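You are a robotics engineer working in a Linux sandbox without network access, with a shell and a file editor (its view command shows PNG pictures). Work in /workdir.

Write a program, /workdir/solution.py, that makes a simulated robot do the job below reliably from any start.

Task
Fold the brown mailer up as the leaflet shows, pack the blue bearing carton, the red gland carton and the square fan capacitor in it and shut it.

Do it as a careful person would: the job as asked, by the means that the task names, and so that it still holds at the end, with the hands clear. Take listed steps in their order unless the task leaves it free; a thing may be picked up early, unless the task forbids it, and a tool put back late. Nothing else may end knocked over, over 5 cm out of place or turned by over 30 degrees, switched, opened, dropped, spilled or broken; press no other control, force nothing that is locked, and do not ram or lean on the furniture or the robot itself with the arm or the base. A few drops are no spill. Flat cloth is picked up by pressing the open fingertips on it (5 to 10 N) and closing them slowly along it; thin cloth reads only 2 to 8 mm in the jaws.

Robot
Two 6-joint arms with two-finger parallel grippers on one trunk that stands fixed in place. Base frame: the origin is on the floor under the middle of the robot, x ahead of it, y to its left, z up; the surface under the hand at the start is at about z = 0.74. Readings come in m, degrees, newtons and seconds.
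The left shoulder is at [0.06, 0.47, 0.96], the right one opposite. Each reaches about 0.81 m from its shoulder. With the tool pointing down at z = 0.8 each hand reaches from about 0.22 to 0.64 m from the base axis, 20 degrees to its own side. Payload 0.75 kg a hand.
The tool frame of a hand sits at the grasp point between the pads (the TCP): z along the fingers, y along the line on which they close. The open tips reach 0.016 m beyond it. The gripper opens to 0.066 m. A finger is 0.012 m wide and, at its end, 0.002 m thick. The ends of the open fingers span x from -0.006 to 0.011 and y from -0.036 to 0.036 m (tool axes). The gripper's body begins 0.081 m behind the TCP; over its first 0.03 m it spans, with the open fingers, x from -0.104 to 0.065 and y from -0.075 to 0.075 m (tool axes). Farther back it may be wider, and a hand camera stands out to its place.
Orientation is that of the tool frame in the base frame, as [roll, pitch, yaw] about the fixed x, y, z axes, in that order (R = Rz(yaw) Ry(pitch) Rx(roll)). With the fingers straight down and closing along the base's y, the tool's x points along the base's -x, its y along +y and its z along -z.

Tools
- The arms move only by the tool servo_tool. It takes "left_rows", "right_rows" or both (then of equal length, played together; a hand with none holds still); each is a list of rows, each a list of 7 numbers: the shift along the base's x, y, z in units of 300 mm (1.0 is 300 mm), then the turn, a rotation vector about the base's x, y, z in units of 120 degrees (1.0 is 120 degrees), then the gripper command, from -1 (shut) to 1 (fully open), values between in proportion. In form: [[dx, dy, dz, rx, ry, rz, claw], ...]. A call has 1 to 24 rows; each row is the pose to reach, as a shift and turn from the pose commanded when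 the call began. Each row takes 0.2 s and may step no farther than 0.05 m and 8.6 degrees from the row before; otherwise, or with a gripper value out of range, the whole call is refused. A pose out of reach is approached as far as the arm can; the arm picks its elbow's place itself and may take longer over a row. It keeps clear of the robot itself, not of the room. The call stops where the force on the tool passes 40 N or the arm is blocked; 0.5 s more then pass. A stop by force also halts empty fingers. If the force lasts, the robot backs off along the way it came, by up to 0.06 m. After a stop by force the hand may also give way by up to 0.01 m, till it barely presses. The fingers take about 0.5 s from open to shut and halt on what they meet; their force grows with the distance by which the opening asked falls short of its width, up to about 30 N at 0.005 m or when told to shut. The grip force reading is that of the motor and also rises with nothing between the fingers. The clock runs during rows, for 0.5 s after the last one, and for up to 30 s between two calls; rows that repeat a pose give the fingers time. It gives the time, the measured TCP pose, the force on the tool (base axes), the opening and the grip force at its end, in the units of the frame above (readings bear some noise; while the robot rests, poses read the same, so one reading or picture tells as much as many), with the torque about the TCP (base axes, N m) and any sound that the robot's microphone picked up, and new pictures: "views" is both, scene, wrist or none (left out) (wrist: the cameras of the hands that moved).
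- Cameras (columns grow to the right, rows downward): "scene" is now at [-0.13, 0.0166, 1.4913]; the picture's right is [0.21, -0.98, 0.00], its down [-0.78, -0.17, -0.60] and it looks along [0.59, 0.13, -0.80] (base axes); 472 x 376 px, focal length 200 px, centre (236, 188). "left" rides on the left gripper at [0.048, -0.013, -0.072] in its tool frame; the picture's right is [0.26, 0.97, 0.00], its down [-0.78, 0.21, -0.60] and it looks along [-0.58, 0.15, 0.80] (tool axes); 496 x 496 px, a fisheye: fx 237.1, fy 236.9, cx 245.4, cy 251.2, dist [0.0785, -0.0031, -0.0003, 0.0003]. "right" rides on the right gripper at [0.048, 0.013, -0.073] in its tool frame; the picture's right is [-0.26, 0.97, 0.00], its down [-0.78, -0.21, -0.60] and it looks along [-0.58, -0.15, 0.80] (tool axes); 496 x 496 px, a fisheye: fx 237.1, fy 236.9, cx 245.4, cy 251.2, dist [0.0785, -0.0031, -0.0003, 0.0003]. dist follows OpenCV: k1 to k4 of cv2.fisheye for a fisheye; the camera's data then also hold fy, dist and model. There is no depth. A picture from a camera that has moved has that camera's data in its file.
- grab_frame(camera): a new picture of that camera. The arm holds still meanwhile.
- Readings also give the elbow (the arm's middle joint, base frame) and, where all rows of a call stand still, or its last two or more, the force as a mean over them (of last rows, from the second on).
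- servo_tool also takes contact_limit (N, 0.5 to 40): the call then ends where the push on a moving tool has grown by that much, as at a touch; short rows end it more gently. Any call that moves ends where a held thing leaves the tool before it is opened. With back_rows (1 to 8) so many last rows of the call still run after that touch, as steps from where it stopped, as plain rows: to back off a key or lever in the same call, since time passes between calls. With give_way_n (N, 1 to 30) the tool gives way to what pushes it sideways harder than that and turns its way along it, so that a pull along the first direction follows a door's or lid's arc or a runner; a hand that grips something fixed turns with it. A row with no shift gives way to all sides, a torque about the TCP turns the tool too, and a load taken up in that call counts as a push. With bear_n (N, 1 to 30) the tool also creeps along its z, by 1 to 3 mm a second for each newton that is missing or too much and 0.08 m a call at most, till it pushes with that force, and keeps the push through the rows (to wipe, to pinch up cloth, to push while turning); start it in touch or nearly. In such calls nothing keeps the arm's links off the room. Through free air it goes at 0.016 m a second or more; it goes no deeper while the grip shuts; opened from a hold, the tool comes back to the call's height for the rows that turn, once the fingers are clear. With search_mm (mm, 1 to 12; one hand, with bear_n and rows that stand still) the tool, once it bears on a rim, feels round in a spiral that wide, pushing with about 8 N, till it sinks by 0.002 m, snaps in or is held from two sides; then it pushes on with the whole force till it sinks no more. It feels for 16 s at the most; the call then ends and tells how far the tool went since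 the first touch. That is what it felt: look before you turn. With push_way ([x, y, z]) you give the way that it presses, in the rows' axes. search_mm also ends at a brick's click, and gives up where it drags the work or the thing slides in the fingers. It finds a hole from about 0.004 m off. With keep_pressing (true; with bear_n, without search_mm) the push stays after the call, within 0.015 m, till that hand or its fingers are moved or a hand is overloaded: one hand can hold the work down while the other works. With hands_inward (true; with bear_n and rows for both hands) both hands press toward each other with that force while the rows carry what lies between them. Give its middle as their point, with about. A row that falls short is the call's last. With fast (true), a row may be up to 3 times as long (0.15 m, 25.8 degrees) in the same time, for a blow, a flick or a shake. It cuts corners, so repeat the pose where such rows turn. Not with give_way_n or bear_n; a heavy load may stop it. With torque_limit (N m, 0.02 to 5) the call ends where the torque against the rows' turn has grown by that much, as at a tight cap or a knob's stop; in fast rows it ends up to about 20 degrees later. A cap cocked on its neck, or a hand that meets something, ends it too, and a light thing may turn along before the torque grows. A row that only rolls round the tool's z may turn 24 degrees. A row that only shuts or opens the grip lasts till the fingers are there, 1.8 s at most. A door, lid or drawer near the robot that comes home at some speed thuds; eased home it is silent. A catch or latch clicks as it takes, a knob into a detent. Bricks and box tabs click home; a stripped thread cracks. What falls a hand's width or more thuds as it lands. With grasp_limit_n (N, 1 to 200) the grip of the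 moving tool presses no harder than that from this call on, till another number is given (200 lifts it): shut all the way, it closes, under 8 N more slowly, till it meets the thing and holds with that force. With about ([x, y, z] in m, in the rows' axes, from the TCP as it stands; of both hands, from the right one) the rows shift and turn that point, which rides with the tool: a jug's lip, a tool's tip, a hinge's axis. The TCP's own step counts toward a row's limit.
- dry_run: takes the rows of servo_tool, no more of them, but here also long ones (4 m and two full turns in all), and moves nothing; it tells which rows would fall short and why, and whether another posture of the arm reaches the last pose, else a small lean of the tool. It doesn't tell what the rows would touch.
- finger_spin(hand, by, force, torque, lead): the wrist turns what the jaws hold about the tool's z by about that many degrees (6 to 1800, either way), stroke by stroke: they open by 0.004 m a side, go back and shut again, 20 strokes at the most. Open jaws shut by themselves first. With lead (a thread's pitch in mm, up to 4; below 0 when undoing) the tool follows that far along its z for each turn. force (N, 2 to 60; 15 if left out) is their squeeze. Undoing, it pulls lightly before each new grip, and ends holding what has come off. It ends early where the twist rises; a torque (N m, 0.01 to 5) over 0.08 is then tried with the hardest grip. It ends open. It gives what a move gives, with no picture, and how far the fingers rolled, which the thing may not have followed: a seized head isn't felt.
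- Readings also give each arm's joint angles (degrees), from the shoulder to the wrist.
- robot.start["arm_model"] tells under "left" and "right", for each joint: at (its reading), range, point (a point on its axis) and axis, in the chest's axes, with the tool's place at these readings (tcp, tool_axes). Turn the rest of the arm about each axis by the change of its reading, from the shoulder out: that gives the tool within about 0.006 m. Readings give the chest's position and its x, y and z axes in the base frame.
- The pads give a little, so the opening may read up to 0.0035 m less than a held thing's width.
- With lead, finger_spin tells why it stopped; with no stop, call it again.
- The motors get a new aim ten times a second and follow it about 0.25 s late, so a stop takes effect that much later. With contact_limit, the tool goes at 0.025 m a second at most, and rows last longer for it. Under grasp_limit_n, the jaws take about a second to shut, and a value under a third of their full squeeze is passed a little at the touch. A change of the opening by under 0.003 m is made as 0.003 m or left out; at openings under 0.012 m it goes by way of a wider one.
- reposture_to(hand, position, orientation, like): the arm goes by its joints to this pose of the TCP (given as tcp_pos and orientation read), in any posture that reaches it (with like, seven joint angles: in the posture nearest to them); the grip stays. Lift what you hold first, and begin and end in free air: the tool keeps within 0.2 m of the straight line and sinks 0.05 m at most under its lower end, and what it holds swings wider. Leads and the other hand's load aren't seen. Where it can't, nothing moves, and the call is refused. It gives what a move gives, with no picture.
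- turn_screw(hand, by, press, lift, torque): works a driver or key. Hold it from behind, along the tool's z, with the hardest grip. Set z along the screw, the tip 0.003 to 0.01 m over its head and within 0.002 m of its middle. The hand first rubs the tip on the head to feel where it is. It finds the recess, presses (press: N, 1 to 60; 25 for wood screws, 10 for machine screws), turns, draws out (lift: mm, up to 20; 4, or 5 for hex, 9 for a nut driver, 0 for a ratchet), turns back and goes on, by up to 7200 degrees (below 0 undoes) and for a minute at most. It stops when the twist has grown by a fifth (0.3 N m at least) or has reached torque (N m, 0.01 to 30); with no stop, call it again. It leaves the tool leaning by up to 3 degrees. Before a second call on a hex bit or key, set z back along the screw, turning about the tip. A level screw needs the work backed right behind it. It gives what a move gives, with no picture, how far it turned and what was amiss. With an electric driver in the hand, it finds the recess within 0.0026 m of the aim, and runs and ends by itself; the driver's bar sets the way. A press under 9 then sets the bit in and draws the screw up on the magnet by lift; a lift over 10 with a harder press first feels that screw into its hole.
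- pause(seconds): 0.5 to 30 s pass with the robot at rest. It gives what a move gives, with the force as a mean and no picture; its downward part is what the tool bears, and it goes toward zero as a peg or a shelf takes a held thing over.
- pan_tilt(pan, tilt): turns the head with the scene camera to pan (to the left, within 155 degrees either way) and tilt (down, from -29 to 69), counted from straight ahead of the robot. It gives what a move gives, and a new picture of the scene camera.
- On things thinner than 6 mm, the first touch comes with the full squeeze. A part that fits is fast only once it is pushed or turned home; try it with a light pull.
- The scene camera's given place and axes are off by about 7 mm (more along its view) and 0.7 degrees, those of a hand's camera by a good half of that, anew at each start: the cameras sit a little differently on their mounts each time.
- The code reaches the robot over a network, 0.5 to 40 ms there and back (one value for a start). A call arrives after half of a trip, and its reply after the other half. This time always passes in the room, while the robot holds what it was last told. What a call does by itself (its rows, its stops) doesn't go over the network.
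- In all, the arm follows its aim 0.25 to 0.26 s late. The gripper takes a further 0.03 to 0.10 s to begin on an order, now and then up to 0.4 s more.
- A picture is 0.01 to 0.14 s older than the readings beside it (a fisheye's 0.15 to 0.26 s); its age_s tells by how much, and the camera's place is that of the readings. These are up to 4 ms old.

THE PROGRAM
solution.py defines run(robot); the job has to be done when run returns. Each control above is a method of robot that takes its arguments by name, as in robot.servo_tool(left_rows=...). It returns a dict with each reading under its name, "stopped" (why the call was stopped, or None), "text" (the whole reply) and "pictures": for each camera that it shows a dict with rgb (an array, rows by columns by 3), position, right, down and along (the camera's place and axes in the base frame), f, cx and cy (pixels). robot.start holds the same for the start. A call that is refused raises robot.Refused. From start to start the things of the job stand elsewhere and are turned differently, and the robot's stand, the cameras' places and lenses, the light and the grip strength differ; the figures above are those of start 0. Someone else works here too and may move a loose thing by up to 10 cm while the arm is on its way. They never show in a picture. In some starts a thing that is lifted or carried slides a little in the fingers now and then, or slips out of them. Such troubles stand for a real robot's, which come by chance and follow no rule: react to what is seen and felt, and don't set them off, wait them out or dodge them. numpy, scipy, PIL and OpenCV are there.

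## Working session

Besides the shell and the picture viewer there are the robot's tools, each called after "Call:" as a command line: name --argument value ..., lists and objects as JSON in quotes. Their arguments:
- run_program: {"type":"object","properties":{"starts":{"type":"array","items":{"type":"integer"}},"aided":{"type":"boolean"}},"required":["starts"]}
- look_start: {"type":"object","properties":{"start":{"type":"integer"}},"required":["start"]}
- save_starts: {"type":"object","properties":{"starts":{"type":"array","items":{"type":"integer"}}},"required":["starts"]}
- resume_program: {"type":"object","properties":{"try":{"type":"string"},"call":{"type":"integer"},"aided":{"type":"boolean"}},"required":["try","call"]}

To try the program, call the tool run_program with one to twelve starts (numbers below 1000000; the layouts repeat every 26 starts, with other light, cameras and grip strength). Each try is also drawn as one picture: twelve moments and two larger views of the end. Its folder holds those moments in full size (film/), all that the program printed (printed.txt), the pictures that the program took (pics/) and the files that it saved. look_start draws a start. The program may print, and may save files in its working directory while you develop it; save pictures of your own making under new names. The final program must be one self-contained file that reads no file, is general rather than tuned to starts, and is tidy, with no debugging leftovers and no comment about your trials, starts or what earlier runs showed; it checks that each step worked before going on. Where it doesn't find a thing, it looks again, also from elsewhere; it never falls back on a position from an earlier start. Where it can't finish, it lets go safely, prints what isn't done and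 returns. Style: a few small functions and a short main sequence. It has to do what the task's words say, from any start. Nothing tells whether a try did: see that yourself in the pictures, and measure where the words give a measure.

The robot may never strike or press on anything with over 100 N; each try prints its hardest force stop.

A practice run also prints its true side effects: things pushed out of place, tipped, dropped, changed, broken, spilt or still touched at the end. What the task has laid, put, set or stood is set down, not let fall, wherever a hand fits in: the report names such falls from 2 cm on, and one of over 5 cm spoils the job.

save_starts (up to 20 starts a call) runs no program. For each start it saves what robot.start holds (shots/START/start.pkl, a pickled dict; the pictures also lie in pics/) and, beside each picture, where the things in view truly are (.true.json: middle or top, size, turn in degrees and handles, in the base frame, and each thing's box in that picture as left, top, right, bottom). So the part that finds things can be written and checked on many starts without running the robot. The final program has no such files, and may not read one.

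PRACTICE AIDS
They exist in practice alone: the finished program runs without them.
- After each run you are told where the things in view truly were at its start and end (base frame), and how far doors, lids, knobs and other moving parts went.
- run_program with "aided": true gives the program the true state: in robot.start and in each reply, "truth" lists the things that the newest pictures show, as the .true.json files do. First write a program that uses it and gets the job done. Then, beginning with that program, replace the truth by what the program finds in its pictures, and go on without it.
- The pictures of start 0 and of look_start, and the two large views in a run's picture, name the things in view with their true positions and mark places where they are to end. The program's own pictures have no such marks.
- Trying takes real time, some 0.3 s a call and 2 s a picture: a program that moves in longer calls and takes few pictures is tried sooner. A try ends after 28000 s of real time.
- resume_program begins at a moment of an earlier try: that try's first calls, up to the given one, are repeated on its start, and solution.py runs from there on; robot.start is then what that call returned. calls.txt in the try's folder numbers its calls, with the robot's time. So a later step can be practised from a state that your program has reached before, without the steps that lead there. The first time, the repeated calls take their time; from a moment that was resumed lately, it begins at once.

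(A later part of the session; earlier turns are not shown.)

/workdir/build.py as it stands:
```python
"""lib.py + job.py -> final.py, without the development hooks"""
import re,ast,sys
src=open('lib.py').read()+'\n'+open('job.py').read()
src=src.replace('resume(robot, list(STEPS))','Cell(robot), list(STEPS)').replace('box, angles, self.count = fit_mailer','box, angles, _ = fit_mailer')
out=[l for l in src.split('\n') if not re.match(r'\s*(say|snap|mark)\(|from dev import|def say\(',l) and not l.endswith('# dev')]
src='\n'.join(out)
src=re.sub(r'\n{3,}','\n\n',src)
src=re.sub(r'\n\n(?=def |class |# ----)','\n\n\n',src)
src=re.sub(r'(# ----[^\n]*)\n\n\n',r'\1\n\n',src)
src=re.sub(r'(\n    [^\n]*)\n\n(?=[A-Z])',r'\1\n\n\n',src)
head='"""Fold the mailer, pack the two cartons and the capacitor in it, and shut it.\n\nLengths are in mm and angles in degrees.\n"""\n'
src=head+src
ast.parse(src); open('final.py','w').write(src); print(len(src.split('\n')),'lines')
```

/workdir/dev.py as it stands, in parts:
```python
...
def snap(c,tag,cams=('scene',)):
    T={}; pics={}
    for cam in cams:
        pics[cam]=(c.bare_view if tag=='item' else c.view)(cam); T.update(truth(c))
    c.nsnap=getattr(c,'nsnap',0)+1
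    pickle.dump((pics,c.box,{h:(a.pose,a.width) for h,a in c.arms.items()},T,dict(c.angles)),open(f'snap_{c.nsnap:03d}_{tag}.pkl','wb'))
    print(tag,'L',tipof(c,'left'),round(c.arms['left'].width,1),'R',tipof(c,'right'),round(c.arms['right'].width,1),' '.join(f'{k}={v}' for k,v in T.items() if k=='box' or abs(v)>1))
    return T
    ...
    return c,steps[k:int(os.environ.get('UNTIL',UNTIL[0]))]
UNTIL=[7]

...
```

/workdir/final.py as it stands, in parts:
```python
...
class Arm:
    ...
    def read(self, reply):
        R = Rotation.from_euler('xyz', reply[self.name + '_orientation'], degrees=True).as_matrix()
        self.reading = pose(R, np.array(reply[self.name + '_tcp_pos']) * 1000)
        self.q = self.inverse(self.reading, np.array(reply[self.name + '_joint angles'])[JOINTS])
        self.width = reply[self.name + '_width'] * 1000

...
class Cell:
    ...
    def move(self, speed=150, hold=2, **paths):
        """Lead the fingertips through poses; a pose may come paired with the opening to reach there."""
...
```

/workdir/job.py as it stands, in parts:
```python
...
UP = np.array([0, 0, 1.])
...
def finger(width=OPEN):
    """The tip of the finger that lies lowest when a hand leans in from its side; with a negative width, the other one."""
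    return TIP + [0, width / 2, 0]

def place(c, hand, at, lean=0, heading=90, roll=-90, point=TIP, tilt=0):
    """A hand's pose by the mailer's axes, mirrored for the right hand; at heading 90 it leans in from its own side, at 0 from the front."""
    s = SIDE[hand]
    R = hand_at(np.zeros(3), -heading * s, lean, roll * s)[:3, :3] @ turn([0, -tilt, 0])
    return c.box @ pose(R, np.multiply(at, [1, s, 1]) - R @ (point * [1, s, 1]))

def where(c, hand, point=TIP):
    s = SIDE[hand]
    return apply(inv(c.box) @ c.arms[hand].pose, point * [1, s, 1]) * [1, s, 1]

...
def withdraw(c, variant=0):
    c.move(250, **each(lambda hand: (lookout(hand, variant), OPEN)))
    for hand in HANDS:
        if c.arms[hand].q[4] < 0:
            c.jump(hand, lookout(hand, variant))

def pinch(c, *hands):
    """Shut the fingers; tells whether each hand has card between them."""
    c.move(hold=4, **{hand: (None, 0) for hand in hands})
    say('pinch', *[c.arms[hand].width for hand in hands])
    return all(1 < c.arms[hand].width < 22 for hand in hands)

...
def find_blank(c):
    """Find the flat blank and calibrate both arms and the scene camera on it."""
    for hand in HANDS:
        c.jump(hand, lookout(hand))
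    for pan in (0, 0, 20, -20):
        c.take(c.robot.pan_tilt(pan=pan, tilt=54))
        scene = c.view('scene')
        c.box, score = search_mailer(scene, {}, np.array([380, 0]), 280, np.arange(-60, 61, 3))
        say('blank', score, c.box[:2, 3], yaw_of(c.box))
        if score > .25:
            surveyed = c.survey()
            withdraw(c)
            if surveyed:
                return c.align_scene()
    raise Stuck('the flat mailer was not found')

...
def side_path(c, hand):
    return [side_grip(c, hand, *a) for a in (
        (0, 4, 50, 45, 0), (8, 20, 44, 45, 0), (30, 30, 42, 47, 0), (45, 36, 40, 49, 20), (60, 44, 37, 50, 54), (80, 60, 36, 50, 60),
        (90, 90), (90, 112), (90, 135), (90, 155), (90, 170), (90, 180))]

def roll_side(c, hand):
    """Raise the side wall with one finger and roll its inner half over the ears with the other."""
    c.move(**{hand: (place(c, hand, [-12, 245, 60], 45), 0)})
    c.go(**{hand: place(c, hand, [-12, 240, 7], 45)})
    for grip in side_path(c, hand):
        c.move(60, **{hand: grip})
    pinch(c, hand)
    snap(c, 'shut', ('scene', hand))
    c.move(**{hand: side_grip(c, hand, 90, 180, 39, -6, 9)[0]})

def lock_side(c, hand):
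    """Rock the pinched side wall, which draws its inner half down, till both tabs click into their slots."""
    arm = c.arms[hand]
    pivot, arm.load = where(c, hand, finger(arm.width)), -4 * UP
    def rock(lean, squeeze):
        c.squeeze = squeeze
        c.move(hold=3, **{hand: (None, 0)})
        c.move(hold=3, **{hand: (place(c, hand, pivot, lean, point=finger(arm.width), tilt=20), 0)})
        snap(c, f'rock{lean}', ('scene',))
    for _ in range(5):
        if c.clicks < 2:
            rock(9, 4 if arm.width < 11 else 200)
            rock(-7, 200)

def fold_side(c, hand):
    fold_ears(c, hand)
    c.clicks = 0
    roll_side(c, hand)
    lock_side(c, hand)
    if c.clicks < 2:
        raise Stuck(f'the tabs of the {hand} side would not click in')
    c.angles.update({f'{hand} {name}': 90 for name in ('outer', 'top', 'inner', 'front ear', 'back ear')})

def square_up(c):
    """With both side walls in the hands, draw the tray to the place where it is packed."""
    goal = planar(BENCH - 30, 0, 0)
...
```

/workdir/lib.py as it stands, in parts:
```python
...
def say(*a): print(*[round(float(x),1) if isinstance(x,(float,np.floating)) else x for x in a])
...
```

Call:
resume_program --try "052_start2" --call 302 --aided true

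```text
start 2: the program ran to its end; ended at 730 s after 265 calls; force stops 1, the hardest at 46 N; side effects: spares box right inner is still touched; spares box left inner is still touched; spares box flap is still touched; picture: runs/054_start2/film.png
truly, at the start (base frame, m): brown mailer middle [0.265, 0.025, 0.741], turned -108.0 degrees; blue bearing carton middle [0.446, 0.383, 0.748], turned -71.0 degrees; brown mailer inside top [0.269, 0.024, 0.743], turned -108.0 degrees; red gland carton middle [0.489, 0.257, 0.749], turned -172.0 degrees; square fan capacitor middle [0.387, -0.239, 0.748], turned -104.0 degrees; brown mailer left inner wall middle [0.328, 0.214, 0.741], turned to 0.0 degrees (shut 90.0, open 0.0); brown mailer left wall top middle [0.317, 0.181, 0.741], turned to 0.0 degrees (shut 90.0, open 0.0); brown mailer left back ear middle [0.385, 0.112, 0.741], turned to 0.0 degrees (shut 90.0, open 0.0); brown mailer left outer wall middle [0.306, 0.148, 0.741], turned to -0.0 degrees (shut 90.0, open 0.0); brown mailer right back ear middle [0.31, -0.116, 0.741], turned to 0.0 degrees (shut 90.0, open 0.0); brown mailer left lid wing middle [0.466, 0.075, 0.741], turned to 0.0 degrees (shut 90.0, open 0.0); brown mailer right outer wall middle [0.224, -0.098, 0.741], turned to -0.0 degrees (shut 90.0, open 0.0); brown mailer back wall middle [0.349, -0.003, 0.741], turned to -0.0 degrees (shut 90.0, open 0.0); brown mailer right wall top middle [0.213, -0.132, 0.741], turned to 0.0 degrees (shut 90.0, open 0.0); brown mailer left front ear middle [0.221, 0.166, 0.741], turned to -0.0 degrees (shut 90.0, open 0.0); brown mailer right inner wall middle [0.203, -0.164, 0.741], turned to 0.0 degrees (shut 90.0, open 0.0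)
truly, at the end (base frame, m): brown mailer middle [0.375, -0.007, 0.742], turned -89.0 degrees; blue bearing carton middle [0.41, 0.435, 0.748], turned -71.0 degrees; brown mailer inside top [0.379, -0.007, 0.743], turned -89.0 degrees; red gland carton middle [0.332, 0.437, 0.749], turned -172.0 degrees; square fan capacitor middle [0.409, -0.446, 0.748], turned -105.0 degrees; brown mailer left wall top middle [0.372, 0.088, 0.805], turned to 78.2 degrees (shut 90.0, open 0.0); brown mailer right wall top middle [0.377, -0.102, 0.805], turned to 81.2 degrees (shut 90.0, open 0.0); brown mailer left inner wall middle [0.372, 0.085, 0.775], turned to 101.0 degrees (shut 90.0, open 0.0); brown mailer left outer wall middle [0.372, 0.092, 0.773], turned to 89.7 degrees (shut 90.0, open 0.0); brown mailer right inner wall middle [0.377, -0.098, 0.775], turned to 98.1 degrees (shut 90.0, open 0.0); brown mailer left front ear middle [0.34, 0.087, 0.772], turned to 89.5 degrees (shut 90.0, open 0.0); brown mailer right outer wall middle [0.377, -0.105, 0.773], turned to 89.6 degrees (shut 90.0, open 0.0); brown mailer right front ear middle [0.345, -0.103, 0.772], turned to 89.5 degrees (shut 90.0, open 0.0); brown mailer left back ear middle [0.404, 0.089, 0.772], turned to 89.5 degrees (shut 90.0, open 0.0); brown mailer right back ear middle [0.409, -0.101, 0.772], turned to 89.5 degrees (shut 90.0, open 0.0); brown mailer left lid wing middle [0.431, 0.105, 0.86], turned to 0.6 degrees (shut 90.0, open 0.0)
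truly, parts that move: brown mailer left inner wall turns from 90 (shut) to 0 (open) degrees: 0 at the start, 0 to 106.7 on the way, 101 at the end; brown mailer left wall top turns from 90 (shut) to 0 (open) degrees: 0 at the start, -0.4 to 80 on the way, 78.2 at the end; brown mailer left back ear turns from 90 (shut) to 0 (open) degrees: 0 at the start, -6.6 to 167.2 on the way, 89.5 at the end; brown mailer left outer wall turns from 90 (shut) to 0 (open) degrees: -0 at the start, -0 to 90.4 on the way, 89.7 at the end; brown mailer right back ear turns from 90 (shut) to 0 (open) degrees: 0 at the start, -4.7 to 172 on the way, 89.5 at the end; brown mailer left lid wing turns from 90 (shut) to 0 (open) degrees: 0 at the start, 0 to 0.8 on the way, 0.6 at the end; brown mailer right outer wall turns from 90 (shut) to 0 (open) degrees: -0 at the start, -0 to 90.4 on the way, 89.6 at the end; brown mailer back wall turns from 90 (shut) to 0 (open) degrees: -0 at the start, -0 to 88.2 on the way, 87.5 at the end
```

```bash
cd /workdir; ./lg 054
```

```text
== runs/054_start2/log.txt
resumed /workdir/runs/052_start2/ck_s4.pkl 0.3000000000000007
look l n 103 moved 1.2 [383.    3.1  -0.9] err [-2.   5.1  0.1] back=76/68.3
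shut 61.3 [-79.9  85.3   2.9] [-80.  146.6   1.3]
   F 398.0 l[-5. 18. 21.]
tipped 57.3 [-79.6  85.7   4. ] [-79.8 135.   33.2] [-4.8, 18.0, 21.0]
look l n 274 moved 3.6 [385.5   2.1  -0.3] err [-1.5  8.1  0.7] LfrontE=18/13.6
look r n 122 moved 4.5 [382.6  -0.5  -0.7] err [-4.4  5.5  0.3] back=76/68.1 LfrontE=18/13.6
shut 63.4 [-80.1  83.3   3.5] [-79.8 146.7   1.5]
tipped 57.9 [-79.9  85.4   4.3] [-79.9 135.3  33.7] [-3.2, -12.0, 19.8]
look r n 245 moved 2.5 [383.9  -2.5  -0.7] err [-3.1  1.5  0.3] LfrontE=18/13.6 RfrontE=19/14.3
look l r n 228 moved 5.5 [387.    0.9  -0. ] err [-0.   4.9  1. ] LfrontE=14/13.6 RfrontE=11/14.3
pinch 1.9 2.7
over L [-21.8 103.4  27.8] 2.2 R [ -23.9 -103.2   26.7] 2.4 ([0.391, -0.002, 0.741], 1.0, 0) RfrontE=-38.5 LfrontE=-37.0 Linner=18.3 Rinner=16.9 LbackE=-6.6 RbackE=-4.5 front=150.0
look l r n 245 moved 9.2 [395.   -0.    0.7] err [-4.   3.  -0.3] front=81/?
free L [-57.5 160.4  92.7] 25.9 R [ -60.6 -157.3   93. ] 25.9 ([0.399, -0.003, 0.741], 1.0, 0) LfrontE=-7.7 RfrontE=-10.5 Linner=18.3 Rinner=16.9 LbackE=-6.6 RbackE=-4.5
look l r n 288 moved 2.4 [394.5   2.    0.9] err [-4.5  5.  -0.1] front=80/?
pinch 1.9 1.9
   F 504.1 l[-14.  18.  18.]
over L [-12.8  98.2  22.1] 2.2 R [-13.4 -96.2  20.3] 2.4 ([0.403, -0.002, 0.741], 1.0, 0) RfrontE=-76.1 LfrontE=-75.5 LbackE=-6.6 RbackE=-4.6 Linner=18.3 Rinner=16.9 front=161.5
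look l r n 237 moved 4.0 [397.9   0.5   0.7] err [-5.1  2.5 -0.3] LfrontE=-32/-23.6 RfrontE=-32/-24.7 front=89/?
free L [-52.8 162.   90.9] 25.9 R [ -55.3 -153.    91.6] 25.9 ([0.403, -0.002, 0.741], 1.0, 0) RfrontE=-24.7 LfrontE=-23.6 Linner=18.3 Rinner=16.9 RbackE=-4.6 LbackE=-6.6
MARK s5 call 414 t 534.7
look l r n 562 moved 2.9 [400.    2.5   0.7] err [-3.   4.5 -0.3] back=67/? LfrontE=-32/-23.6 RfrontE=-32/-24.7
pinch 1.9
look l r n 262 moved 3.1 [401.9   1.2   1.2] err [-1.1  4.2  0.2] LfrontE=-32/-23.7 RfrontE=-32/-24.7
swept L [41.2 58.1 32.1] 0.0 R [ 52.7 -86.5  48.7] 1.9 ([0.402, -0.005, 0.742], 1.0, 0) LbackE=167.2 RbackE=-4.6 back=87.6 LfrontE=-23.8
pinch L [-52.9  63.7  21.9] 6.7 R [ 52.8 -88.7  48.6] 1.9 ([0.403, -0.006, 0.741], 0.0, 0) LfrontE=172.0 RbackE=-4.6 front=92.2 LbackE=85.8 back=88.2
look l r n 293 moved 3.3 [401.   -2.    1.2] err [-1.   4.   1.2] LbackE=78/? RfrontE=-32/-24.8
ears L [-59.2 205.9 130. ] 50.2 R [ 53.4 -85.1  48.6] 1.9 ([0.402, -0.006, 0.741], 0.0, 0) RbackE=-4.6 back=88.1 Rinner=16.9 RfrontE=-24.8 Linner=18.3 front=89.1
   !! 611.5 [' 3 (left hand): the held thing left the tool']
pinch 8.6
shut L [-12.2  96.2  30.5] 8.6 R [ 52.7 -84.8  48.7] 1.9 ([0.4, -0.007, 0.742], 1.0, 0) Linner=106.6 Louter=89.8 Ltop=73.6 RbackE=-4.7 back=87.5 front=88.0
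rock9 L [-14.3  98.9  22.4] 11.5 R [ 50.7 -82.3  49.3] 1.9 ([0.398, -0.004, 0.743], 1.0, 0) Louter=89.7 Linner=104.1 Ltop=75.0 RbackE=-4.7 back=87.5 front=88.0
rock-7 L [-14.9  98.6  23.8] 9.0 R [ 51.3 -83.   50.2] 1.9 ([0.399, -0.005, 0.743], 1.0, 1) Linner=102.8 Louter=90.4 Ltop=77.5 RbackE=-4.7 back=87.5 front=88.0
rock9 L [-15.6  98.4  21.2] 11.4 R [ 50.4 -82.3  50.1] 1.9 ([0.398, -0.004, 0.743], 1.0, 0) Louter=89.7 Linner=103.2 Ltop=75.9 RbackE=-4.7 back=87.3 front=88.0
rock-7 L [-15.1  98.7  22.9] 9.0 R [ 51.6 -83.1  50.1] 1.9 ([0.399, -0.004, 0.744], 1.0, 1) Linner=101.8 Louter=90.4 Ltop=78.5 RbackE=-4.7 back=87.3 front=88.0
rock9 L [-15.3  99.5  21.2] 11.5 R [ 50.3 -81.3  50.5] 1.9 ([0.398, -0.003, 0.743], 1.0, 0) Louter=89.7 Linner=102.5 Ltop=76.7 RbackE=-4.7 back=87.1 front=88.0
rock-7 L [-14.1  98.6  22. ] 9.0 R [ 52.  -83.3  50.5] 1.9 ([0.4, -0.004, 0.743], 1.0, 1) Linner=101.0 Louter=90.4 Ltop=79.3 RbackE=-4.7 back=87.1 front=88.0
rock9 L [-15.5  99.8  20.4] 11.4 R [ 50.2 -80.8  50.5] 1.9 ([0.398, -0.002, 0.743], 1.0, 0) Louter=89.7 Linner=101.5 Ltop=77.7 RbackE=-4.7 back=87.1 front=87.9
   !! 639.9 ['heard: click, click']
rock-7 L [-13.8  98.7  22.2] 9.0 R [ 52.4 -83.4  50.7] 1.9 ([0.4, -0.004, 0.744], 1.0, 1) Linner=100.7 Louter=90.4 Ltop=79.7 RbackE=-4.7 back=87.1 front=88.0
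MARK s6 call 500 t 640.9
look l r n 245 moved 6.7 [397.2   3.4   1.1] err [-1.8  8.4  0.1] Linner=90/100.5 RfrontE=-32/-24.9 Ltop=90/79.9
swept L [-11.6  92.4  20.1] 9.1 R [ 41.7 -59.4  33.5] 0.0 ([0.398, -0.005, 0.743], 1.0, 1) Linner=100.5 Louter=90.4 RbackE=172.0 Ltop=79.9 back=87.3 front=88.0
pinch L [-11.5  92.7  19.3] 9.1 R [-57.4 -61.8  23.8] 8.2 ([0.399, -0.005, 0.742], 1.0, 0) RfrontE=172.0 Linner=100.4 Louter=90.4 Ltop=79.9 front=88.1 
look l r n 353 moved 4.6 [397.3   0.1   1.9] err [-1.7  5.1 -0.1] Linner=90/100.4 RbackE=69/? Ltop=90/79.9
ears L [-10.4  95.9  19. ] 9.1 R [ -65.8 -192.6  132.9] 50.2 ([0.399, -0.005, 0.742], 2.0, 0) Linner=100.4 Louter=90.4 Ltop=79.9 front=88.2 back=87.4 Rinner=16.8
pinch 19.5
shut L [-11.6  94.7  18.4] 9.1 R [-16.5 -91.   31.1] 19.5 ([0.399, -0.006, 0.742], 2.0, 0) Linner=100.4 Louter=90.4 Rinner=65.7 Router=89.1 Rtop=96.1 Ltop=79.9 front=88.2
rock9 L [-10.9  95.2  18.3] 9.3 R [-16.4 -95.3  32.5] 9.4 ([0.399, -0.006, 0.742], 2.0, 0) Linner=100.5 Louter=90.4 Rinner=104.9 Router=89.8 Rtop=75.4 Ltop=79.9 front=87.9
   !! 726.0 ['heard: click, click']
rock-7 L [-11.4  94.8  18.5] 9.1 R [-18.7 -96.5  31.2] 9.6 ([0.398, -0.007, 0.742], 2.0, 0) Linner=100.5 Louter=90.4 Rinner=99.6 Router=90.4 Rtop=80.8 Ltop=79.9 front=87.9
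MARK s7 call 564 t 727.0
   !! 728.3 [' 4 (left hand): the force on the tool passed its limit at 46 N (the readings are from after the stop); the commanded pose is now the mea']
```

```bash
cd /workdir && for r in 051_start0 051_start3 052_start1 052_start7; do W=190 ./lg $r 'MARK s5' 'MARK s8' | grep -E "^(==|shut|rock|seat|tray|   !!)" | sed -E 's/\(\[[^)]*\)//; s/[LR](back|front)E=[-0-9.]* ?//g'; done
```

```text
== runs/051_start0/log.txt
shut L [-12.9  91.1  35.5] 17.1 R [ 58.  -85.1  46.5] 2.0  Ltop=91.1 Linner=72.6 Louter=89.0 back=87.7
rock9 L [-13.3  94.1  37.8] 9.9 R [ 58.  -85.   46.5] 2.0  Ltop=67.2 Linner=112.7 Louter=90.0 back=87.4
   !! 523.0 ['heard: click, click']
rock-7 L [-15.6  96.   36.3] 9.3 R [ 56.5 -83.5  46.7] 2.0  Ltop=80.1 Linner=100.2 Louter=90.4 back=87.5
   !! 590.6 [' 3 (right hand): the held thing left the tool']
shut L [-10.4  96.1  36.3] 9.3 R [-13.8 -90.5  36.4] 17.7  Ltop=80.3 Rtop=97.7 Linner=100.0 Louter=90.4 Router=89.1 Rinner=63.5 
rock9 L [-10.3  95.8  36.5] 9.3 R [-14.7 -94.3  37.7] 9.9  Ltop=80.3 Rtop=72.2 Linner=100.1 Louter=90.4 Rinner=107.9 Router=89.9 
   !! 604.0 ['heard: click, click']
rock-7 L [-10.2  95.7  36.8] 9.0 R [-16.8 -95.5  36.4] 9.3  Ltop=80.3 Rtop=81.0 Linner=100.1 Louter=90.4 Rinner=99.3 Router=90.4 
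tray L [-65.1 199.5 136.7] 0.0 R [ -60.9 -199.7  131.1] 0.0  Rtop=89.5 Ltop=83.9 Router=89.6 Rinner=89.9 Louter=89.6 Linner=95.5 front=89.4 
== runs/051_start3/log.txt
shut L [-12.7  92.9  33.1] 17.6 R [ 56.  -84.1  45.2] 1.8  Ltop=91.0 Linner=72.7 Louter=89.0 back=87.6
rock9 L [-12.3  96.3  35.2] 10.0 R [ 56.2 -84.2  45.3] 1.8  Ltop=68.9 Linner=111.1 Louter=90.0 back=87.5
   !! 495.7 ['heard: click, click']
rock-7 L [-14.4  97.6  33.9] 9.2 R [ 54.9 -83.2  45.2] 1.8  Ltop=80.3 Linner=100.1 Louter=90.4 back=87.6
shut L [-9.5 97.  33.9] 9.4 R [-10.3 -89.9  36. ] 18.4  Rtop=99.1 Ltop=80.6 Linner=99.8 Louter=90.4 Router=89.9 Rinner=60.6 
rock9 L [-9.5 97.  33.9] 9.4 R [-10.3 -94.2  39.2] 9.8  Rtop=69.1 Ltop=80.6 Linner=99.8 Louter=90.4 Rinner=110.9 Router=90.0 
   !! 575.5 ['heard: click, click']
rock-7 L [-9.7 96.6 33.8] 9.4 R [-12.3 -95.5  37.7] 9.2  Rtop=80.9 Ltop=80.6 Linner=99.8 Louter=90.4 Rinner=99.5 Router=90.4 
tray L [-65.3 198.2 132. ] 0.0 R [ -59.6 -202.4  133.8] 0.0  Ltop=81.8 Rtop=91.5 Louter=89.6 Router=89.6 Linner=97.5 Rinner=87.9 front=89.4
== runs/052_start1/log.txt
shut L [-10.8  91.7  33.9] 18.7 R [ 57.2 -84.2  47.1] 2.1  Ltop=96.0 Linner=65.9 Louter=89.1 back=87.8
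rock9 L [-10.5  95.4  36.5] 9.7 R [ 57.8 -84.6  47.2] 2.1  Ltop=70.3 Linner=109.7 Louter=89.9 back=87.4
   !! 590.0 ['heard: click, click']
rock-7 L [-9.9 96.  35.3] 9.2 R [ 57.8 -84.8  46.8] 2.1  Ltop=81.2 Linner=99.2 Louter=90.4 back=87.7
shut L [-8.9 96.  34.8] 9.2 R [-14.1 -90.3  32.5] 18.9  Ltop=81.7 Linner=98.6 Louter=90.4 Rtop=96.1 Rinner=65.6 Router=89.1 
rock9 L [-8.8 96.  34.8] 9.2 R [-13.8 -94.3  35.5] 9.9  Ltop=81.7 Linner=98.6 Rtop=69.2 Louter=90.4 Rinner=110.8 Router=90.0 
   !! 675.1 ['heard: click, click']
rock-7 L [-9.  95.6 34.7] 9.2 R [-15.5 -95.5  34.1] 9.2  Ltop=81.8 Linner=98.6 Rtop=80.9 Louter=90.4 Rinner=99.5 Router=90.4 
seat L [-13.   85.4  66.1] 0.0 R [-12.6 -84.9  66.9] 0.0  Ltop=85.9 Rtop=84.4 Linner=93.4 Rinner=94.9 Louter=89.5 Router=89.5 front=89.4
seat L [-14.2  82.3  64.5] 0.0 R [-14.7 -83.6  66.5] 0.0  Ltop=89.6 Rtop=85.1 Linner=89.7 Louter=89.5 Rinner=94.3 Router=89.5 front=89.4
tray L [-61.4 199.4 132.1] 0.0 R [ -59.6 -204.2  133.3] 0.0  Ltop=90.0 Rtop=85.4 Louter=89.6 Router=89.6 Linner=89.4 Rinner=93.9 front=89.4
== runs/052_start7/log.txt
shut L [-12.6  91.4  33.3] 17.3 R [ 57.7 -83.   46.4] 1.9  Ltop=89.4 Linner=75.1 Louter=89.0 back=87.7 front=84.1
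rock9 L [-12.6  94.7  35.5] 9.9 R [ 57.8 -82.8  46.5] 1.9  Ltop=67.6 Linner=112.4 Louter=90.0 back=87.4 
   !! 510.0 ['heard: click, click']
rock-7 L [-13.8  95.4  34.2] 9.3 R [ 57.6 -83.   46.3] 1.9  Ltop=80.5 Linner=99.8 Louter=90.4 back=87.6 
   !! 584.2 [' 4 (right hand): the held thing left the tool']
shut L [-11.2  96.3  34.1] 9.3 R [-10.4 -89.9  36.1] 18.2  Rtop=98.9 Ltop=80.9 Linner=99.4 Louter=90.4 Router=89.7 Rinner=61.2 
rock9 L [-10.3  96.6  34.4] 9.3 R [ -9.8 -93.8  38.9] 9.6  Rtop=70.3 Ltop=80.9 Linner=99.5 Louter=90.4 Rinner=109.7 Router=89.9 
   !! 597.8 ['heard: click, click']
rock-7 L [-10.   96.6  34.7] 9.3 R [ -9.7 -94.8  37.6] 9.3  Rtop=80.6 Ltop=80.8 Linner=99.5 Louter=90.4 Rinner=99.7 Router=90.4 
seat L [-16.4  87.4  66.6] 0.0 R [-15.3 -86.5  66.7] 0.0  Rtop=93.3 Ltop=84.7 Router=89.6 Rinner=87.0 Linner=94.6 Louter=89.5 
seat L [-14.6  82.6  65. ] 0.0 R [-15.6 -82.6  65. ] 0.0  Rtop=94.9 Ltop=84.9 Linner=94.5 Rinner=85.5 Router=89.6 Louter=89.5 
tray L [-67.3 197.7 136.2] 0.0 R [ -62.  -200.9  133.8] 0.0  Rtop=94.0 Ltop=84.8 Router=89.6 Louter=89.6 Rinner=85.3 Linner=94.5 front=89.5
```

```bash
cd /workdir && cp job.py job_054.py && python3 - <<'E'
s=open('job.py').read()
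a=s.index('def lock_side('); b=s.index('def fold_side(')
s=s[:a]+'''def lock_side(c, hand):
    """Rock the pinched side wall, which draws its inner half down, till both tabs click into their slots."""
    arm = c.arms[hand]
    pivot, arm.load = where(c, hand, finger(arm.width)), -4 * UP
    at = lambda lean, drop=0: (place(c, hand, pivot - drop * UP, lean, point=finger(arm.width), tilt=20), 0)
    snap(c, 'before', ('scene',))
    c.move(hold=3, **{hand: at(9)})
    snap(c, 'rock9', ('scene',))
    for squeeze in ((6, 10) if hand == 'left' else (9, 14)):
        c.squeeze = squeeze
        c.move(hold=3, **{hand: (None, 0)})
        c.move(hold=3, **{hand: at(-4)})
        snap(c, f'light{squeeze}', ('scene',))
        for drop in (4, 8, 12, 16):
            c.move(20, **{hand: at(-4, drop)})
            say(c.reply[hand + '_contact_force'])
            snap(c, f'drag{drop}', ('scene',))
            if where(c, hand)[2] < pivot[2] - 7:
                break
        pivot = where(c, hand, finger(arm.width))
    c.squeeze = 200
    c.move(hold=3, **{hand: at(-6)})
    snap(c, 'after', ('scene',))

'''+s[b:]
open('job.py','w').write(s)
E
sed -i 's/^UNTIL=\[7\]/UNTIL=[8]/' dev.py
```

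```text
(no output)
```

Call:
resume_program --try "054_start2" --call 414 --aided true

```text
start 2: the program ran to its end; ended at 634 s after 83 calls; force stops 0; side effects: spares box right dust is still touched; spares box left side is still touched; spares box left inner is still touched; spares box front is still touched; picture: runs/055_start2/film.png
truly, at the start (base frame, m): brown mailer middle [0.265, 0.025, 0.741], turned -108.0 degrees; blue bearing carton middle [0.446, 0.383, 0.748], turned -71.0 degrees; brown mailer inside top [0.269, 0.024, 0.743], turned -108.0 degrees; red gland carton middle [0.489, 0.257, 0.749], turned -172.0 degrees; square fan capacitor middle [0.387, -0.239, 0.748], turned -104.0 degrees; brown mailer left inner wall middle [0.328, 0.214, 0.741], turned to 0.0 degrees (shut 90.0, open 0.0); brown mailer left wall top middle [0.317, 0.181, 0.741], turned to 0.0 degrees (shut 90.0, open 0.0); brown mailer left back ear middle [0.385, 0.112, 0.741], turned to 0.0 degrees (shut 90.0, open 0.0); brown mailer left outer wall middle [0.306, 0.148, 0.741], turned to -0.0 degrees (shut 90.0, open 0.0); brown mailer right back ear middle [0.31, -0.116, 0.741], turned to 0.0 degrees (shut 90.0, open 0.0); brown mailer left lid wing middle [0.466, 0.075, 0.741], turned to 0.0 degrees (shut 90.0, open 0.0); brown mailer right outer wall middle [0.224, -0.098, 0.741], turned to -0.0 degrees (shut 90.0, open 0.0); brown mailer back wall middle [0.349, -0.003, 0.741], turned to -0.0 degrees (shut 90.0, open 0.0); brown mailer right wall top middle [0.213, -0.132, 0.741], turned to 0.0 degrees (shut 90.0, open 0.0); brown mailer left front ear middle [0.221, 0.166, 0.741], turned to -0.0 degrees (shut 90.0, open 0.0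); brown mailer right inner wall middle [0.203, -0.164, 0.741], turned to 0.0 degrees (shut 90.0, open 0.0)
truly, at the end (base frame, m): brown mailer middle [0.365, 0.006, 0.85], turned -90.0 degrees; blue bearing carton middle [0.41, 0.435, 0.748], turned -71.0 degrees; brown mailer inside top [0.369, 0.006, 0.85], turned -90.0 degrees; red gland carton middle [0.332, 0.437, 0.749], turned -172.0 degrees; square fan capacitor middle [0.409, -0.446, 0.748], turned -105.0 degrees; brown mailer left outer wall middle [0.37, 0.093, 0.906], turned to 89.4 degrees (shut 90.0, open 0.0); brown mailer left inner wall middle [0.371, 0.078, 0.908], turned to 113.6 degrees (shut 90.0, open 0.0); brown mailer left front ear middle [0.336, 0.088, 0.912], turned to 89.4 degrees (shut 90.0, open 0.0); brown mailer right lid wing middle [0.454, -0.128, 0.921], turned to 0.7 degrees (shut 90.0, open 0.0); brown mailer left wall top middle [0.376, 0.082, 0.937], turned to 49.7 degrees (shut 90.0, open 0.0); brown mailer right back ear middle [0.43, -0.115, 0.837], turned to -4.6 degrees (shut 90.0, open 0.0); brown mailer front wall middle [0.31, -0.004, 0.889], turned to 82.6 degrees (shut 90.0, open 0.0); brown mailer back wall middle [0.43, 0.0, 0.87], turned to 82.6 degrees (shut 90.0, open 0.0); brown mailer left lid wing middle [0.455, 0.085, 0.979], turned to 0.7 degrees (shut 90.0, open 0.0); brown mailer right wall top middle [0.364, -0.153, 0.807], turned to 0.2 degrees (shut 90.0, open 0.0); brown mailer right inner wall middle [0.365, -0.187, 0.807], turned to 16.8 degrees (shut 90.0, open 0.0)
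truly, parts that move: brown mailer left inner wall turns from 90 (shut) to 0 (open) degrees: 0 at the start, 0 to 125.4 on the way, 113.6 at the end; brown mailer left wall top turns from 90 (shut) to 0 (open) degrees: 0 at the start, -0.3 to 61.6 on the way, 49.7 at the end; brown mailer left back ear turns from 90 (shut) to 0 (open) degrees: 0 at the start, -6.6 to 164.3 on the way, 89.4 at the end; brown mailer left outer wall turns from 90 (shut) to 0 (open) degrees: -0 at the start, -0 to 90.4 on the way, 89.4 at the end; brown mailer right back ear turns from 90 (shut) to 0 (open) degrees: 0 at the start, -4.6 to 0 on the way, -4.6 at the end; brown mailer left lid wing turns from 90 (shut) to 0 (open) degrees: 0 at the start, 0 to 0.8 on the way, 0.7 at the end; brown mailer right outer wall turns from 90 (shut) to 0 (open) degrees: -0 at the start, -0 to 0.6 on the way, 0 at the end; brown mailer back wall turns from 90 (shut) to 0 (open) degrees: -0 at the start, -0 to 88.2 on the way, 82.6 at the end
Stopped because the tabs of the left side would not click in. Not done: fold the left side, fold the right side, seat the side walls
```

```bash
cd /workdir; W=190 ./lg 055 | sed -E 's/[LR](back|front)E=[-0-9.]* ?//g'
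```

```text
== runs/055_start2/log.txt
resumed /workdir/runs/054_start2/ck_s5.pkl 0.40000000000004565
look l r n 561 moved 3.3 [400.4   2.7   0.7] err [-2.6  4.7 -0.3] back=67/? /-23.6 /-24.8
pinch 1.9
look l r n 325 moved 2.7 [398.2   1.5   0.8] err [-4.8  4.5 -0.2] /-23.7 /-24.8
swept L [41.4 57.6 32.7] 0.0 R [ 57.2 -86.8  47. ] 1.9 ([0.401, -0.004, 0.741], 1.0, 0) back=87.8 
pinch L [-52.2  63.7  26.3] 6.6 R [ 57.7 -88.9  46.7] 1.9 ([0.402, -0.007, 0.742], 1.0, 0) front=90.8 back=88.0
look l r n 293 moved 5.3 [401.3  -1.9   1.3] err [-1.7  4.1  0.3] /? /-24.9
ears L [-62.  207.4 131.4] 49.9 R [ 53.6 -85.6  46.8] 1.9 ([0.403, -0.006, 0.741], 1.0, 0) back=88.2 Rinner=16.9 Linner=18.3 front=87.5
pinch 8.5
shut L [-14.   97.4  29.6] 8.5 R [ 51.9 -84.1  46.9] 1.9 ([0.4, -0.005, 0.742], 1.0, 0) Linner=121.6 Louter=90.4 Ltop=57.8 back=87.9
before L [-12.9  98.   29.1] 9.0 R [ 52.2 -84.5  46.8] 1.9 ([0.4, -0.005, 0.741], 1.0, 0) Linner=119.8 Louter=90.4 Ltop=59.8 back=87.9 front=87.5
rock9 L [-15.5  99.1  28.5] 10.2 R [ 49.9 -81.7  47.2] 1.9 ([0.398, -0.003, 0.742], 1.0, 0) Linner=120.1 Louter=90.4 Ltop=58.5 back=87.9
light6 L [-15.4 100.5  25.7] 9.4 R [ 49.5 -81.6  47. ] 1.9 ([0.398, -0.003, 0.742], 1.0, 0) Linner=119.8 Louter=90.4 Ltop=59.6 back=87.9 front=87.5
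[2.8, -5.5, 8.8]
drag4 L [-15.   99.9  22.9] 9.4 R [ 49.9 -82.1  46.9] 1.9 ([0.398, -0.003, 0.742], 1.0, 0) Linner=119.1 Louter=90.4 Ltop=60.4 back=87.9 front=87.5
[1.5, -3.6, 8.0]
drag8 L [-15.1 100.1  18.5] 9.4 R [ 49.9 -82.1  46.8] 1.9 ([0.398, -0.003, 0.741], 1.0, 0) Linner=119.0 Louter=90.4 Ltop=60.6 back=87.9 front=87.5
light10 L [-15.  100.1  18. ] 9.0 R [ 49.9 -82.1  46.8] 1.9 ([0.398, -0.003, 0.741], 1.0, 0) Linner=118.8 Louter=90.4 Ltop=60.8 back=87.9 front=87.5
[5.0, -4.9, 11.3]
drag4 L [-14.8  99.8  16.5] 9.0 R [ 49.9 -82.2  46.8] 1.9 ([0.398, -0.003, 0.741], 1.0, 0) Louter=90.4 Linner=118.7 Ltop=60.9 back=87.9 front=87.5
[1.8, -2.9, 11.9]
drag8 L [-14.9 100.   13.4] 9.0 R [ 49.9 -82.1  46.8] 1.9 ([0.398, -0.003, 0.741], 1.0, 0) Louter=90.4 Linner=118.7 Ltop=60.9 back=87.9 front=87.5
[1.9, -2.9, 11.7]
drag12 L [-15.6  99.9   9.7] 9.1 R [ 49.9 -82.1  46.8] 1.9 ([0.398, -0.003, 0.741], 1.0, 0) Louter=90.4 Linner=118.6 Ltop=61.0 back=87.9 front=87.5
after L [-15.9 100.1   9.5] 8.6 R [ 49.8 -82.1  46.8] 1.9 ([0.398, -0.003, 0.741], 1.0, 0) Louter=90.3 Linner=118.1 Ltop=61.6 back=87.9 front=87.5
Stopped because the tabs of the left side would not click in. Not done: fold the left side, fold the right side, seat the side walls
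```

```bash
cd /workdir && cp job_054.py job.py && python3 - <<'E'
s=open('job.py').read()
s=s.replace("""(60, 44, 37, 50, 54), (80, 60, 36, 50, 60),
        (90, 90), (90, 112), (90, 135), (90, 155), (90, 170), (90, 180))]""","""(60, 44, 36, 50, 54), (80, 60, 32, 50, 60),
        (90, 90, 29), (90, 112, 30), (90, 135, 33), (90, 155, 36), (90, 170, 38), (90, 180, 38))]""")
s=s.replace("""        c.move(60, **{hand: grip})
    pinch(c, hand)
""","""        c.move(60, **{hand: grip})
        snap(c, 'roll', ('scene',))
    pinch(c, hand)
""")
open('job.py','w').write(s)
E
sed -i 's/^UNTIL=\[8\]/UNTIL=[6]/' dev.py; python3 - <<'E'
s=open('/workdir/job.py').read()
s=s.replace("        withdraw(c)\n    except","        if UNTIL[0] < 99: return  # dev\n        withdraw(c)\n    except")
open('/workdir/job.py','w').write(s)
E
```

```text
(no output)
```

Call:
resume_program --try "054_start2" --call 414 --aided true

```text
start 2: the program ran to its end; ended at 650 s after 103 calls; force stops 0; side effects: spares box left side is still touched; spares box left inner is still touched; spares box front is still touched; picture: runs/056_start2/film.png
truly, at the start (base frame, m): brown mailer middle [0.265, 0.025, 0.741], turned -108.0 degrees; blue bearing carton middle [0.446, 0.383, 0.748], turned -71.0 degrees; brown mailer inside top [0.269, 0.024, 0.743], turned -108.0 degrees; red gland carton middle [0.489, 0.257, 0.749], turned -172.0 degrees; square fan capacitor middle [0.387, -0.239, 0.748], turned -104.0 degrees; brown mailer left inner wall middle [0.328, 0.214, 0.741], turned to 0.0 degrees (shut 90.0, open 0.0); brown mailer left wall top middle [0.317, 0.181, 0.741], turned to 0.0 degrees (shut 90.0, open 0.0); brown mailer left back ear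 middle [0.385, 0.112, 0.741], turned to 0.0 degrees (shut 90.0, open 0.0); brown mailer left outer wall middle [0.306, 0.148, 0.741], turned to -0.0 degrees (shut 90.0, open 0.0); brown mailer right back ear middle [0.31, -0.116, 0.741], turned to 0.0 degrees (shut 90.0, open 0.0); brown mailer left lid wing middle [0.466, 0.075, 0.741], turned to 0.0 degrees (shut 90.0, open 0.0); brown mailer right outer wall middle [0.224, -0.098, 0.741], turned to -0.0 degrees (shut 90.0, open 0.0); brown mailer back wall middle [0.349, -0.003, 0.741], turned to -0.0 degrees (shut 90.0, open 0.0); brown mailer right wall top middle [0.213, -0.132, 0.741], turned to 0.0 degrees (shut 90.0, open 0.0); brown mailer left front ear middle [0.221, 0.166, 0.741], turned to -0.0 degrees (shut 90.0, open 0.0); brown mailer right inner wall middle [0.203, -0.164, 0.741], turned to 0.0 degrees (shut 90.0, open 0.0)
truly, at the end (base frame, m): brown mailer middle [0.365, 0.012, 0.819], turned -91.0 degrees; blue bearing carton middle [0.41, 0.435, 0.748], turned -71.0 degrees; brown mailer inside top [0.369, 0.012, 0.819], turned -91.0 degrees; red gland carton middle [0.332, 0.437, 0.749], turned -172.0 degrees; square fan capacitor middle [0.409, -0.446, 0.748], turned -105.0 degrees; brown mailer left front ear middle [0.346, 0.087, 0.892], turned to 89.4 degrees (shut 90.0, open 0.0); brown mailer left inner wall middle [0.38, 0.075, 0.882], turned to 108.1 degrees (shut 90.0, open 0.0); brown mailer left outer wall middle [0.377, 0.094, 0.881], turned to 89.1 degrees (shut 90.0, open 0.0); brown mailer left wall top middle [0.389, 0.081, 0.91], turned to 48.3 degrees (shut 90.0, open 0.0); brown mailer left back ear middle [0.412, 0.094, 0.87], turned to 89.3 degrees (shut 90.0, open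 0.0); brown mailer right lid wing middle [0.475, -0.122, 0.857], turned to 0.7 degrees (shut 90.0, open 0.0); brown mailer front wall middle [0.32, -0.005, 0.866], turned to 85.3 degrees (shut 90.0, open 0.0); brown mailer left lid wing middle [0.479, 0.085, 0.934], turned to 0.6 degrees (shut 90.0, open 0.0); brown mailer back wall middle [0.433, 0.008, 0.825], turned to 80.4 degrees (shut 90.0, open 0.0); brown mailer right back ear middle [0.433, -0.103, 0.781], turned to -5.1 degrees (shut 90.0, open 0.0); brown mailer tuck flap middle [0.519, -0.044, 0.961], turned to 0.0 degrees (shut 90.0, open 0.0)
truly, parts that move: brown mailer left inner wall turns from 90 (shut) to 0 (open) degrees: 0 at the start, 0 to 126.4 on the way, 108.1 at the end; brown mailer left wall top turns from 90 (shut) to 0 (open) degrees: 0 at the start, -0.4 to 61.2 on the way, 48.3 at the end; brown mailer left back ear turns from 90 (shut) to 0 (open) degrees: 0 at the start, -6.6 to 165.1 on the way, 89.3 at the end; brown mailer left outer wall turns from 90 (shut) to 0 (open) degrees: -0 at the start, -0 to 90.5 on the way, 89.1 at the end; brown mailer right back ear turns from 90 (shut) to 0 (open) degrees: 0 at the start, -5.3 to 0 on the way, -5.1 at the end; brown mailer left lid wing turns from 90 (shut) to 0 (open) degrees: 0 at the start, 0 to 0.7 on the way, 0.6 at the end; brown mailer right outer wall turns from 90 (shut) to 0 (open) degrees: -0 at the start, -0 to 1.4 on the way, 1.4 at the end; brown mailer back wall turns from 90 (shut) to 0 (open) degrees: -0 at the start, -0 to 87.8 on the way, 80.4 at the end
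Stopped because the tabs of the left side would not click in. Not done: fold the left side
```

```bash
cd /workdir; W=190 ./lg 056 '^ears' | sed -E 's/[LR](back|front)E=[-0-9.]* ?//g; s/R \[[^]]*\] [0-9.]* //'
```

```text
== runs/056_start2/log.txt
ears L [-61.4 200.  131.8] 49.8 ([0.404, -0.003, 0.741], 0.0, 0) back=87.8 Rinner=16.9 Linner=18.3 front=86.9
roll L [ -9.9 221.    2.4] 0.0 ([0.405, -0.006, 0.742], 1.0, 0) Linner=17.8 back=87.5 Rinner=16.9 
roll L [-12.3 207.5  30.2] 0.0 ([0.404, -0.007, 0.741], 1.0, 0) Linner=32.7 Ltop=5.4 Louter=3.8 back=87.5 Rinner=16.8 
roll L [-13.8 179.7  73.1] 0.0 ([0.403, -0.007, 0.742], 1.0, 0) Linner=36.6 Ltop=8.3 Louter=24.0 back=87.5 
roll L [-12.7 161.5  84.2] 19.8 ([0.404, -0.007, 0.742], 1.0, 0) Linner=39.2 Ltop=9.3 Louter=39.7 back=87.5 
roll L [-11.9 142.3  76. ] 54.1 ([0.404, -0.007, 0.742], 1.0, 0) Linner=37.0 Ltop=8.7 Louter=60.0 back=87.5
roll L [-11.6 102.6  69.4] 60.2 ([0.404, -0.007, 0.741], 1.0, 0) Ltop=8.0 Linner=36.2 Louter=87.4 back=87.5
roll L [-10.5  83.1  52.7] 53.6 ([0.404, -0.007, 0.741], 1.0, 0) Ltop=36.2 Louter=90.4 Linner=49.9 back=87.5
roll L [-10.9  81.9  48.9] 45.8 ([0.403, -0.007, 0.741], 2.0, 0) Ltop=42.8 Louter=90.4 Linner=62.5 back=87.5
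roll L [-11.5  83.9  38. ] 34.6 ([0.403, -0.007, 0.741], 2.0, 0) Ltop=43.0 Linner=94.6 Louter=88.4 back=87.5 front=86.9
roll L [-12.5  88.5  32.7] 23.8 ([0.403, -0.006, 0.741], 1.0, 0) Linner=115.0 Louter=89.6 Ltop=41.0 back=87.5 front=86.9
roll L [-12.5  92.3  30.8] 15.4 ([0.402, -0.006, 0.741], 1.0, 0) Linner=126.4 Louter=90.4 Ltop=42.8 back=87.5 front=86.9
roll L [-12.6  95.6  30.1] 10.9 ([0.403, -0.005, 0.742], 1.0, 0) Linner=122.4 Louter=90.5 Ltop=55.8 back=87.6 front=86.9
pinch 9.6
shut L [-12.4  95.9  30. ] 9.6 ([0.403, -0.005, 0.742], 1.0, 0) Linner=121.3 Louter=90.5 Ltop=58.2 back=87.6 front=86.9
rock9 L [-13.3  96.4  28.6] 11.2 ([0.401, -0.004, 0.742], 1.0, 0) Linner=119.0 Louter=90.3 Ltop=59.0 back=87.6
rock-7 L [-13.9  98.   27.5] 9.0 ([0.401, -0.003, 0.741], 1.0, 0) Linner=119.0 Louter=90.4 Ltop=60.6 back=87.6 front=87.0
rock9 L [-15.6  97.5  24. ] 11.4 ([0.4, -0.002, 0.742], 1.0, 0) Linner=119.3 Louter=90.4 Ltop=58.8 back=87.6 front=87.0
rock-7 L [-15.4  97.9  24. ] 9.0 ([0.4, -0.003, 0.742], 1.0, 0) Linner=118.9 Louter=90.4 Ltop=60.7 back=87.6 front=87.0
rock9 L [-16.1  98.7  22.3] 11.4 ([0.399, -0.001, 0.742], 1.0, 0) Louter=90.3 Linner=119.0 Ltop=59.1 back=87.6 front=87.0
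rock-7 L [-14.3  98.2  23.3] 9.0 ([0.401, -0.003, 0.742], 1.0, 0) Linner=118.8 Louter=90.4 Ltop=60.9 back=87.6 front=87.0
rock9 L [-16.5  98.8  22.1] 11.4 ([0.399, -0.001, 0.742], 1.0, 0) Louter=90.3 Linner=118.9 Ltop=59.2 back=87.6 front=87.0
rock-7 L [-14.6  98.6  22.8] 9.0 ([0.401, -0.003, 0.742], 1.0, 1) Linner=118.8 Louter=90.4 Ltop=60.9 back=87.6 front=87.0
rock9 L [-16.3  98.9  21.7] 11.0 ([0.399, -0.002, 0.742], 1.0, 0) Louter=90.3 Linner=118.9 Ltop=59.4 back=87.6 front=87.0
rock-7 L [-16.   98.3  23. ] 9.0 ([0.4, -0.003, 0.742], 1.0, 1) Linner=118.4 Louter=90.4 Ltop=61.2 back=87.6 front=87.0
Stopped because the tabs of the left side would not click in. Not done: fold the left side
```

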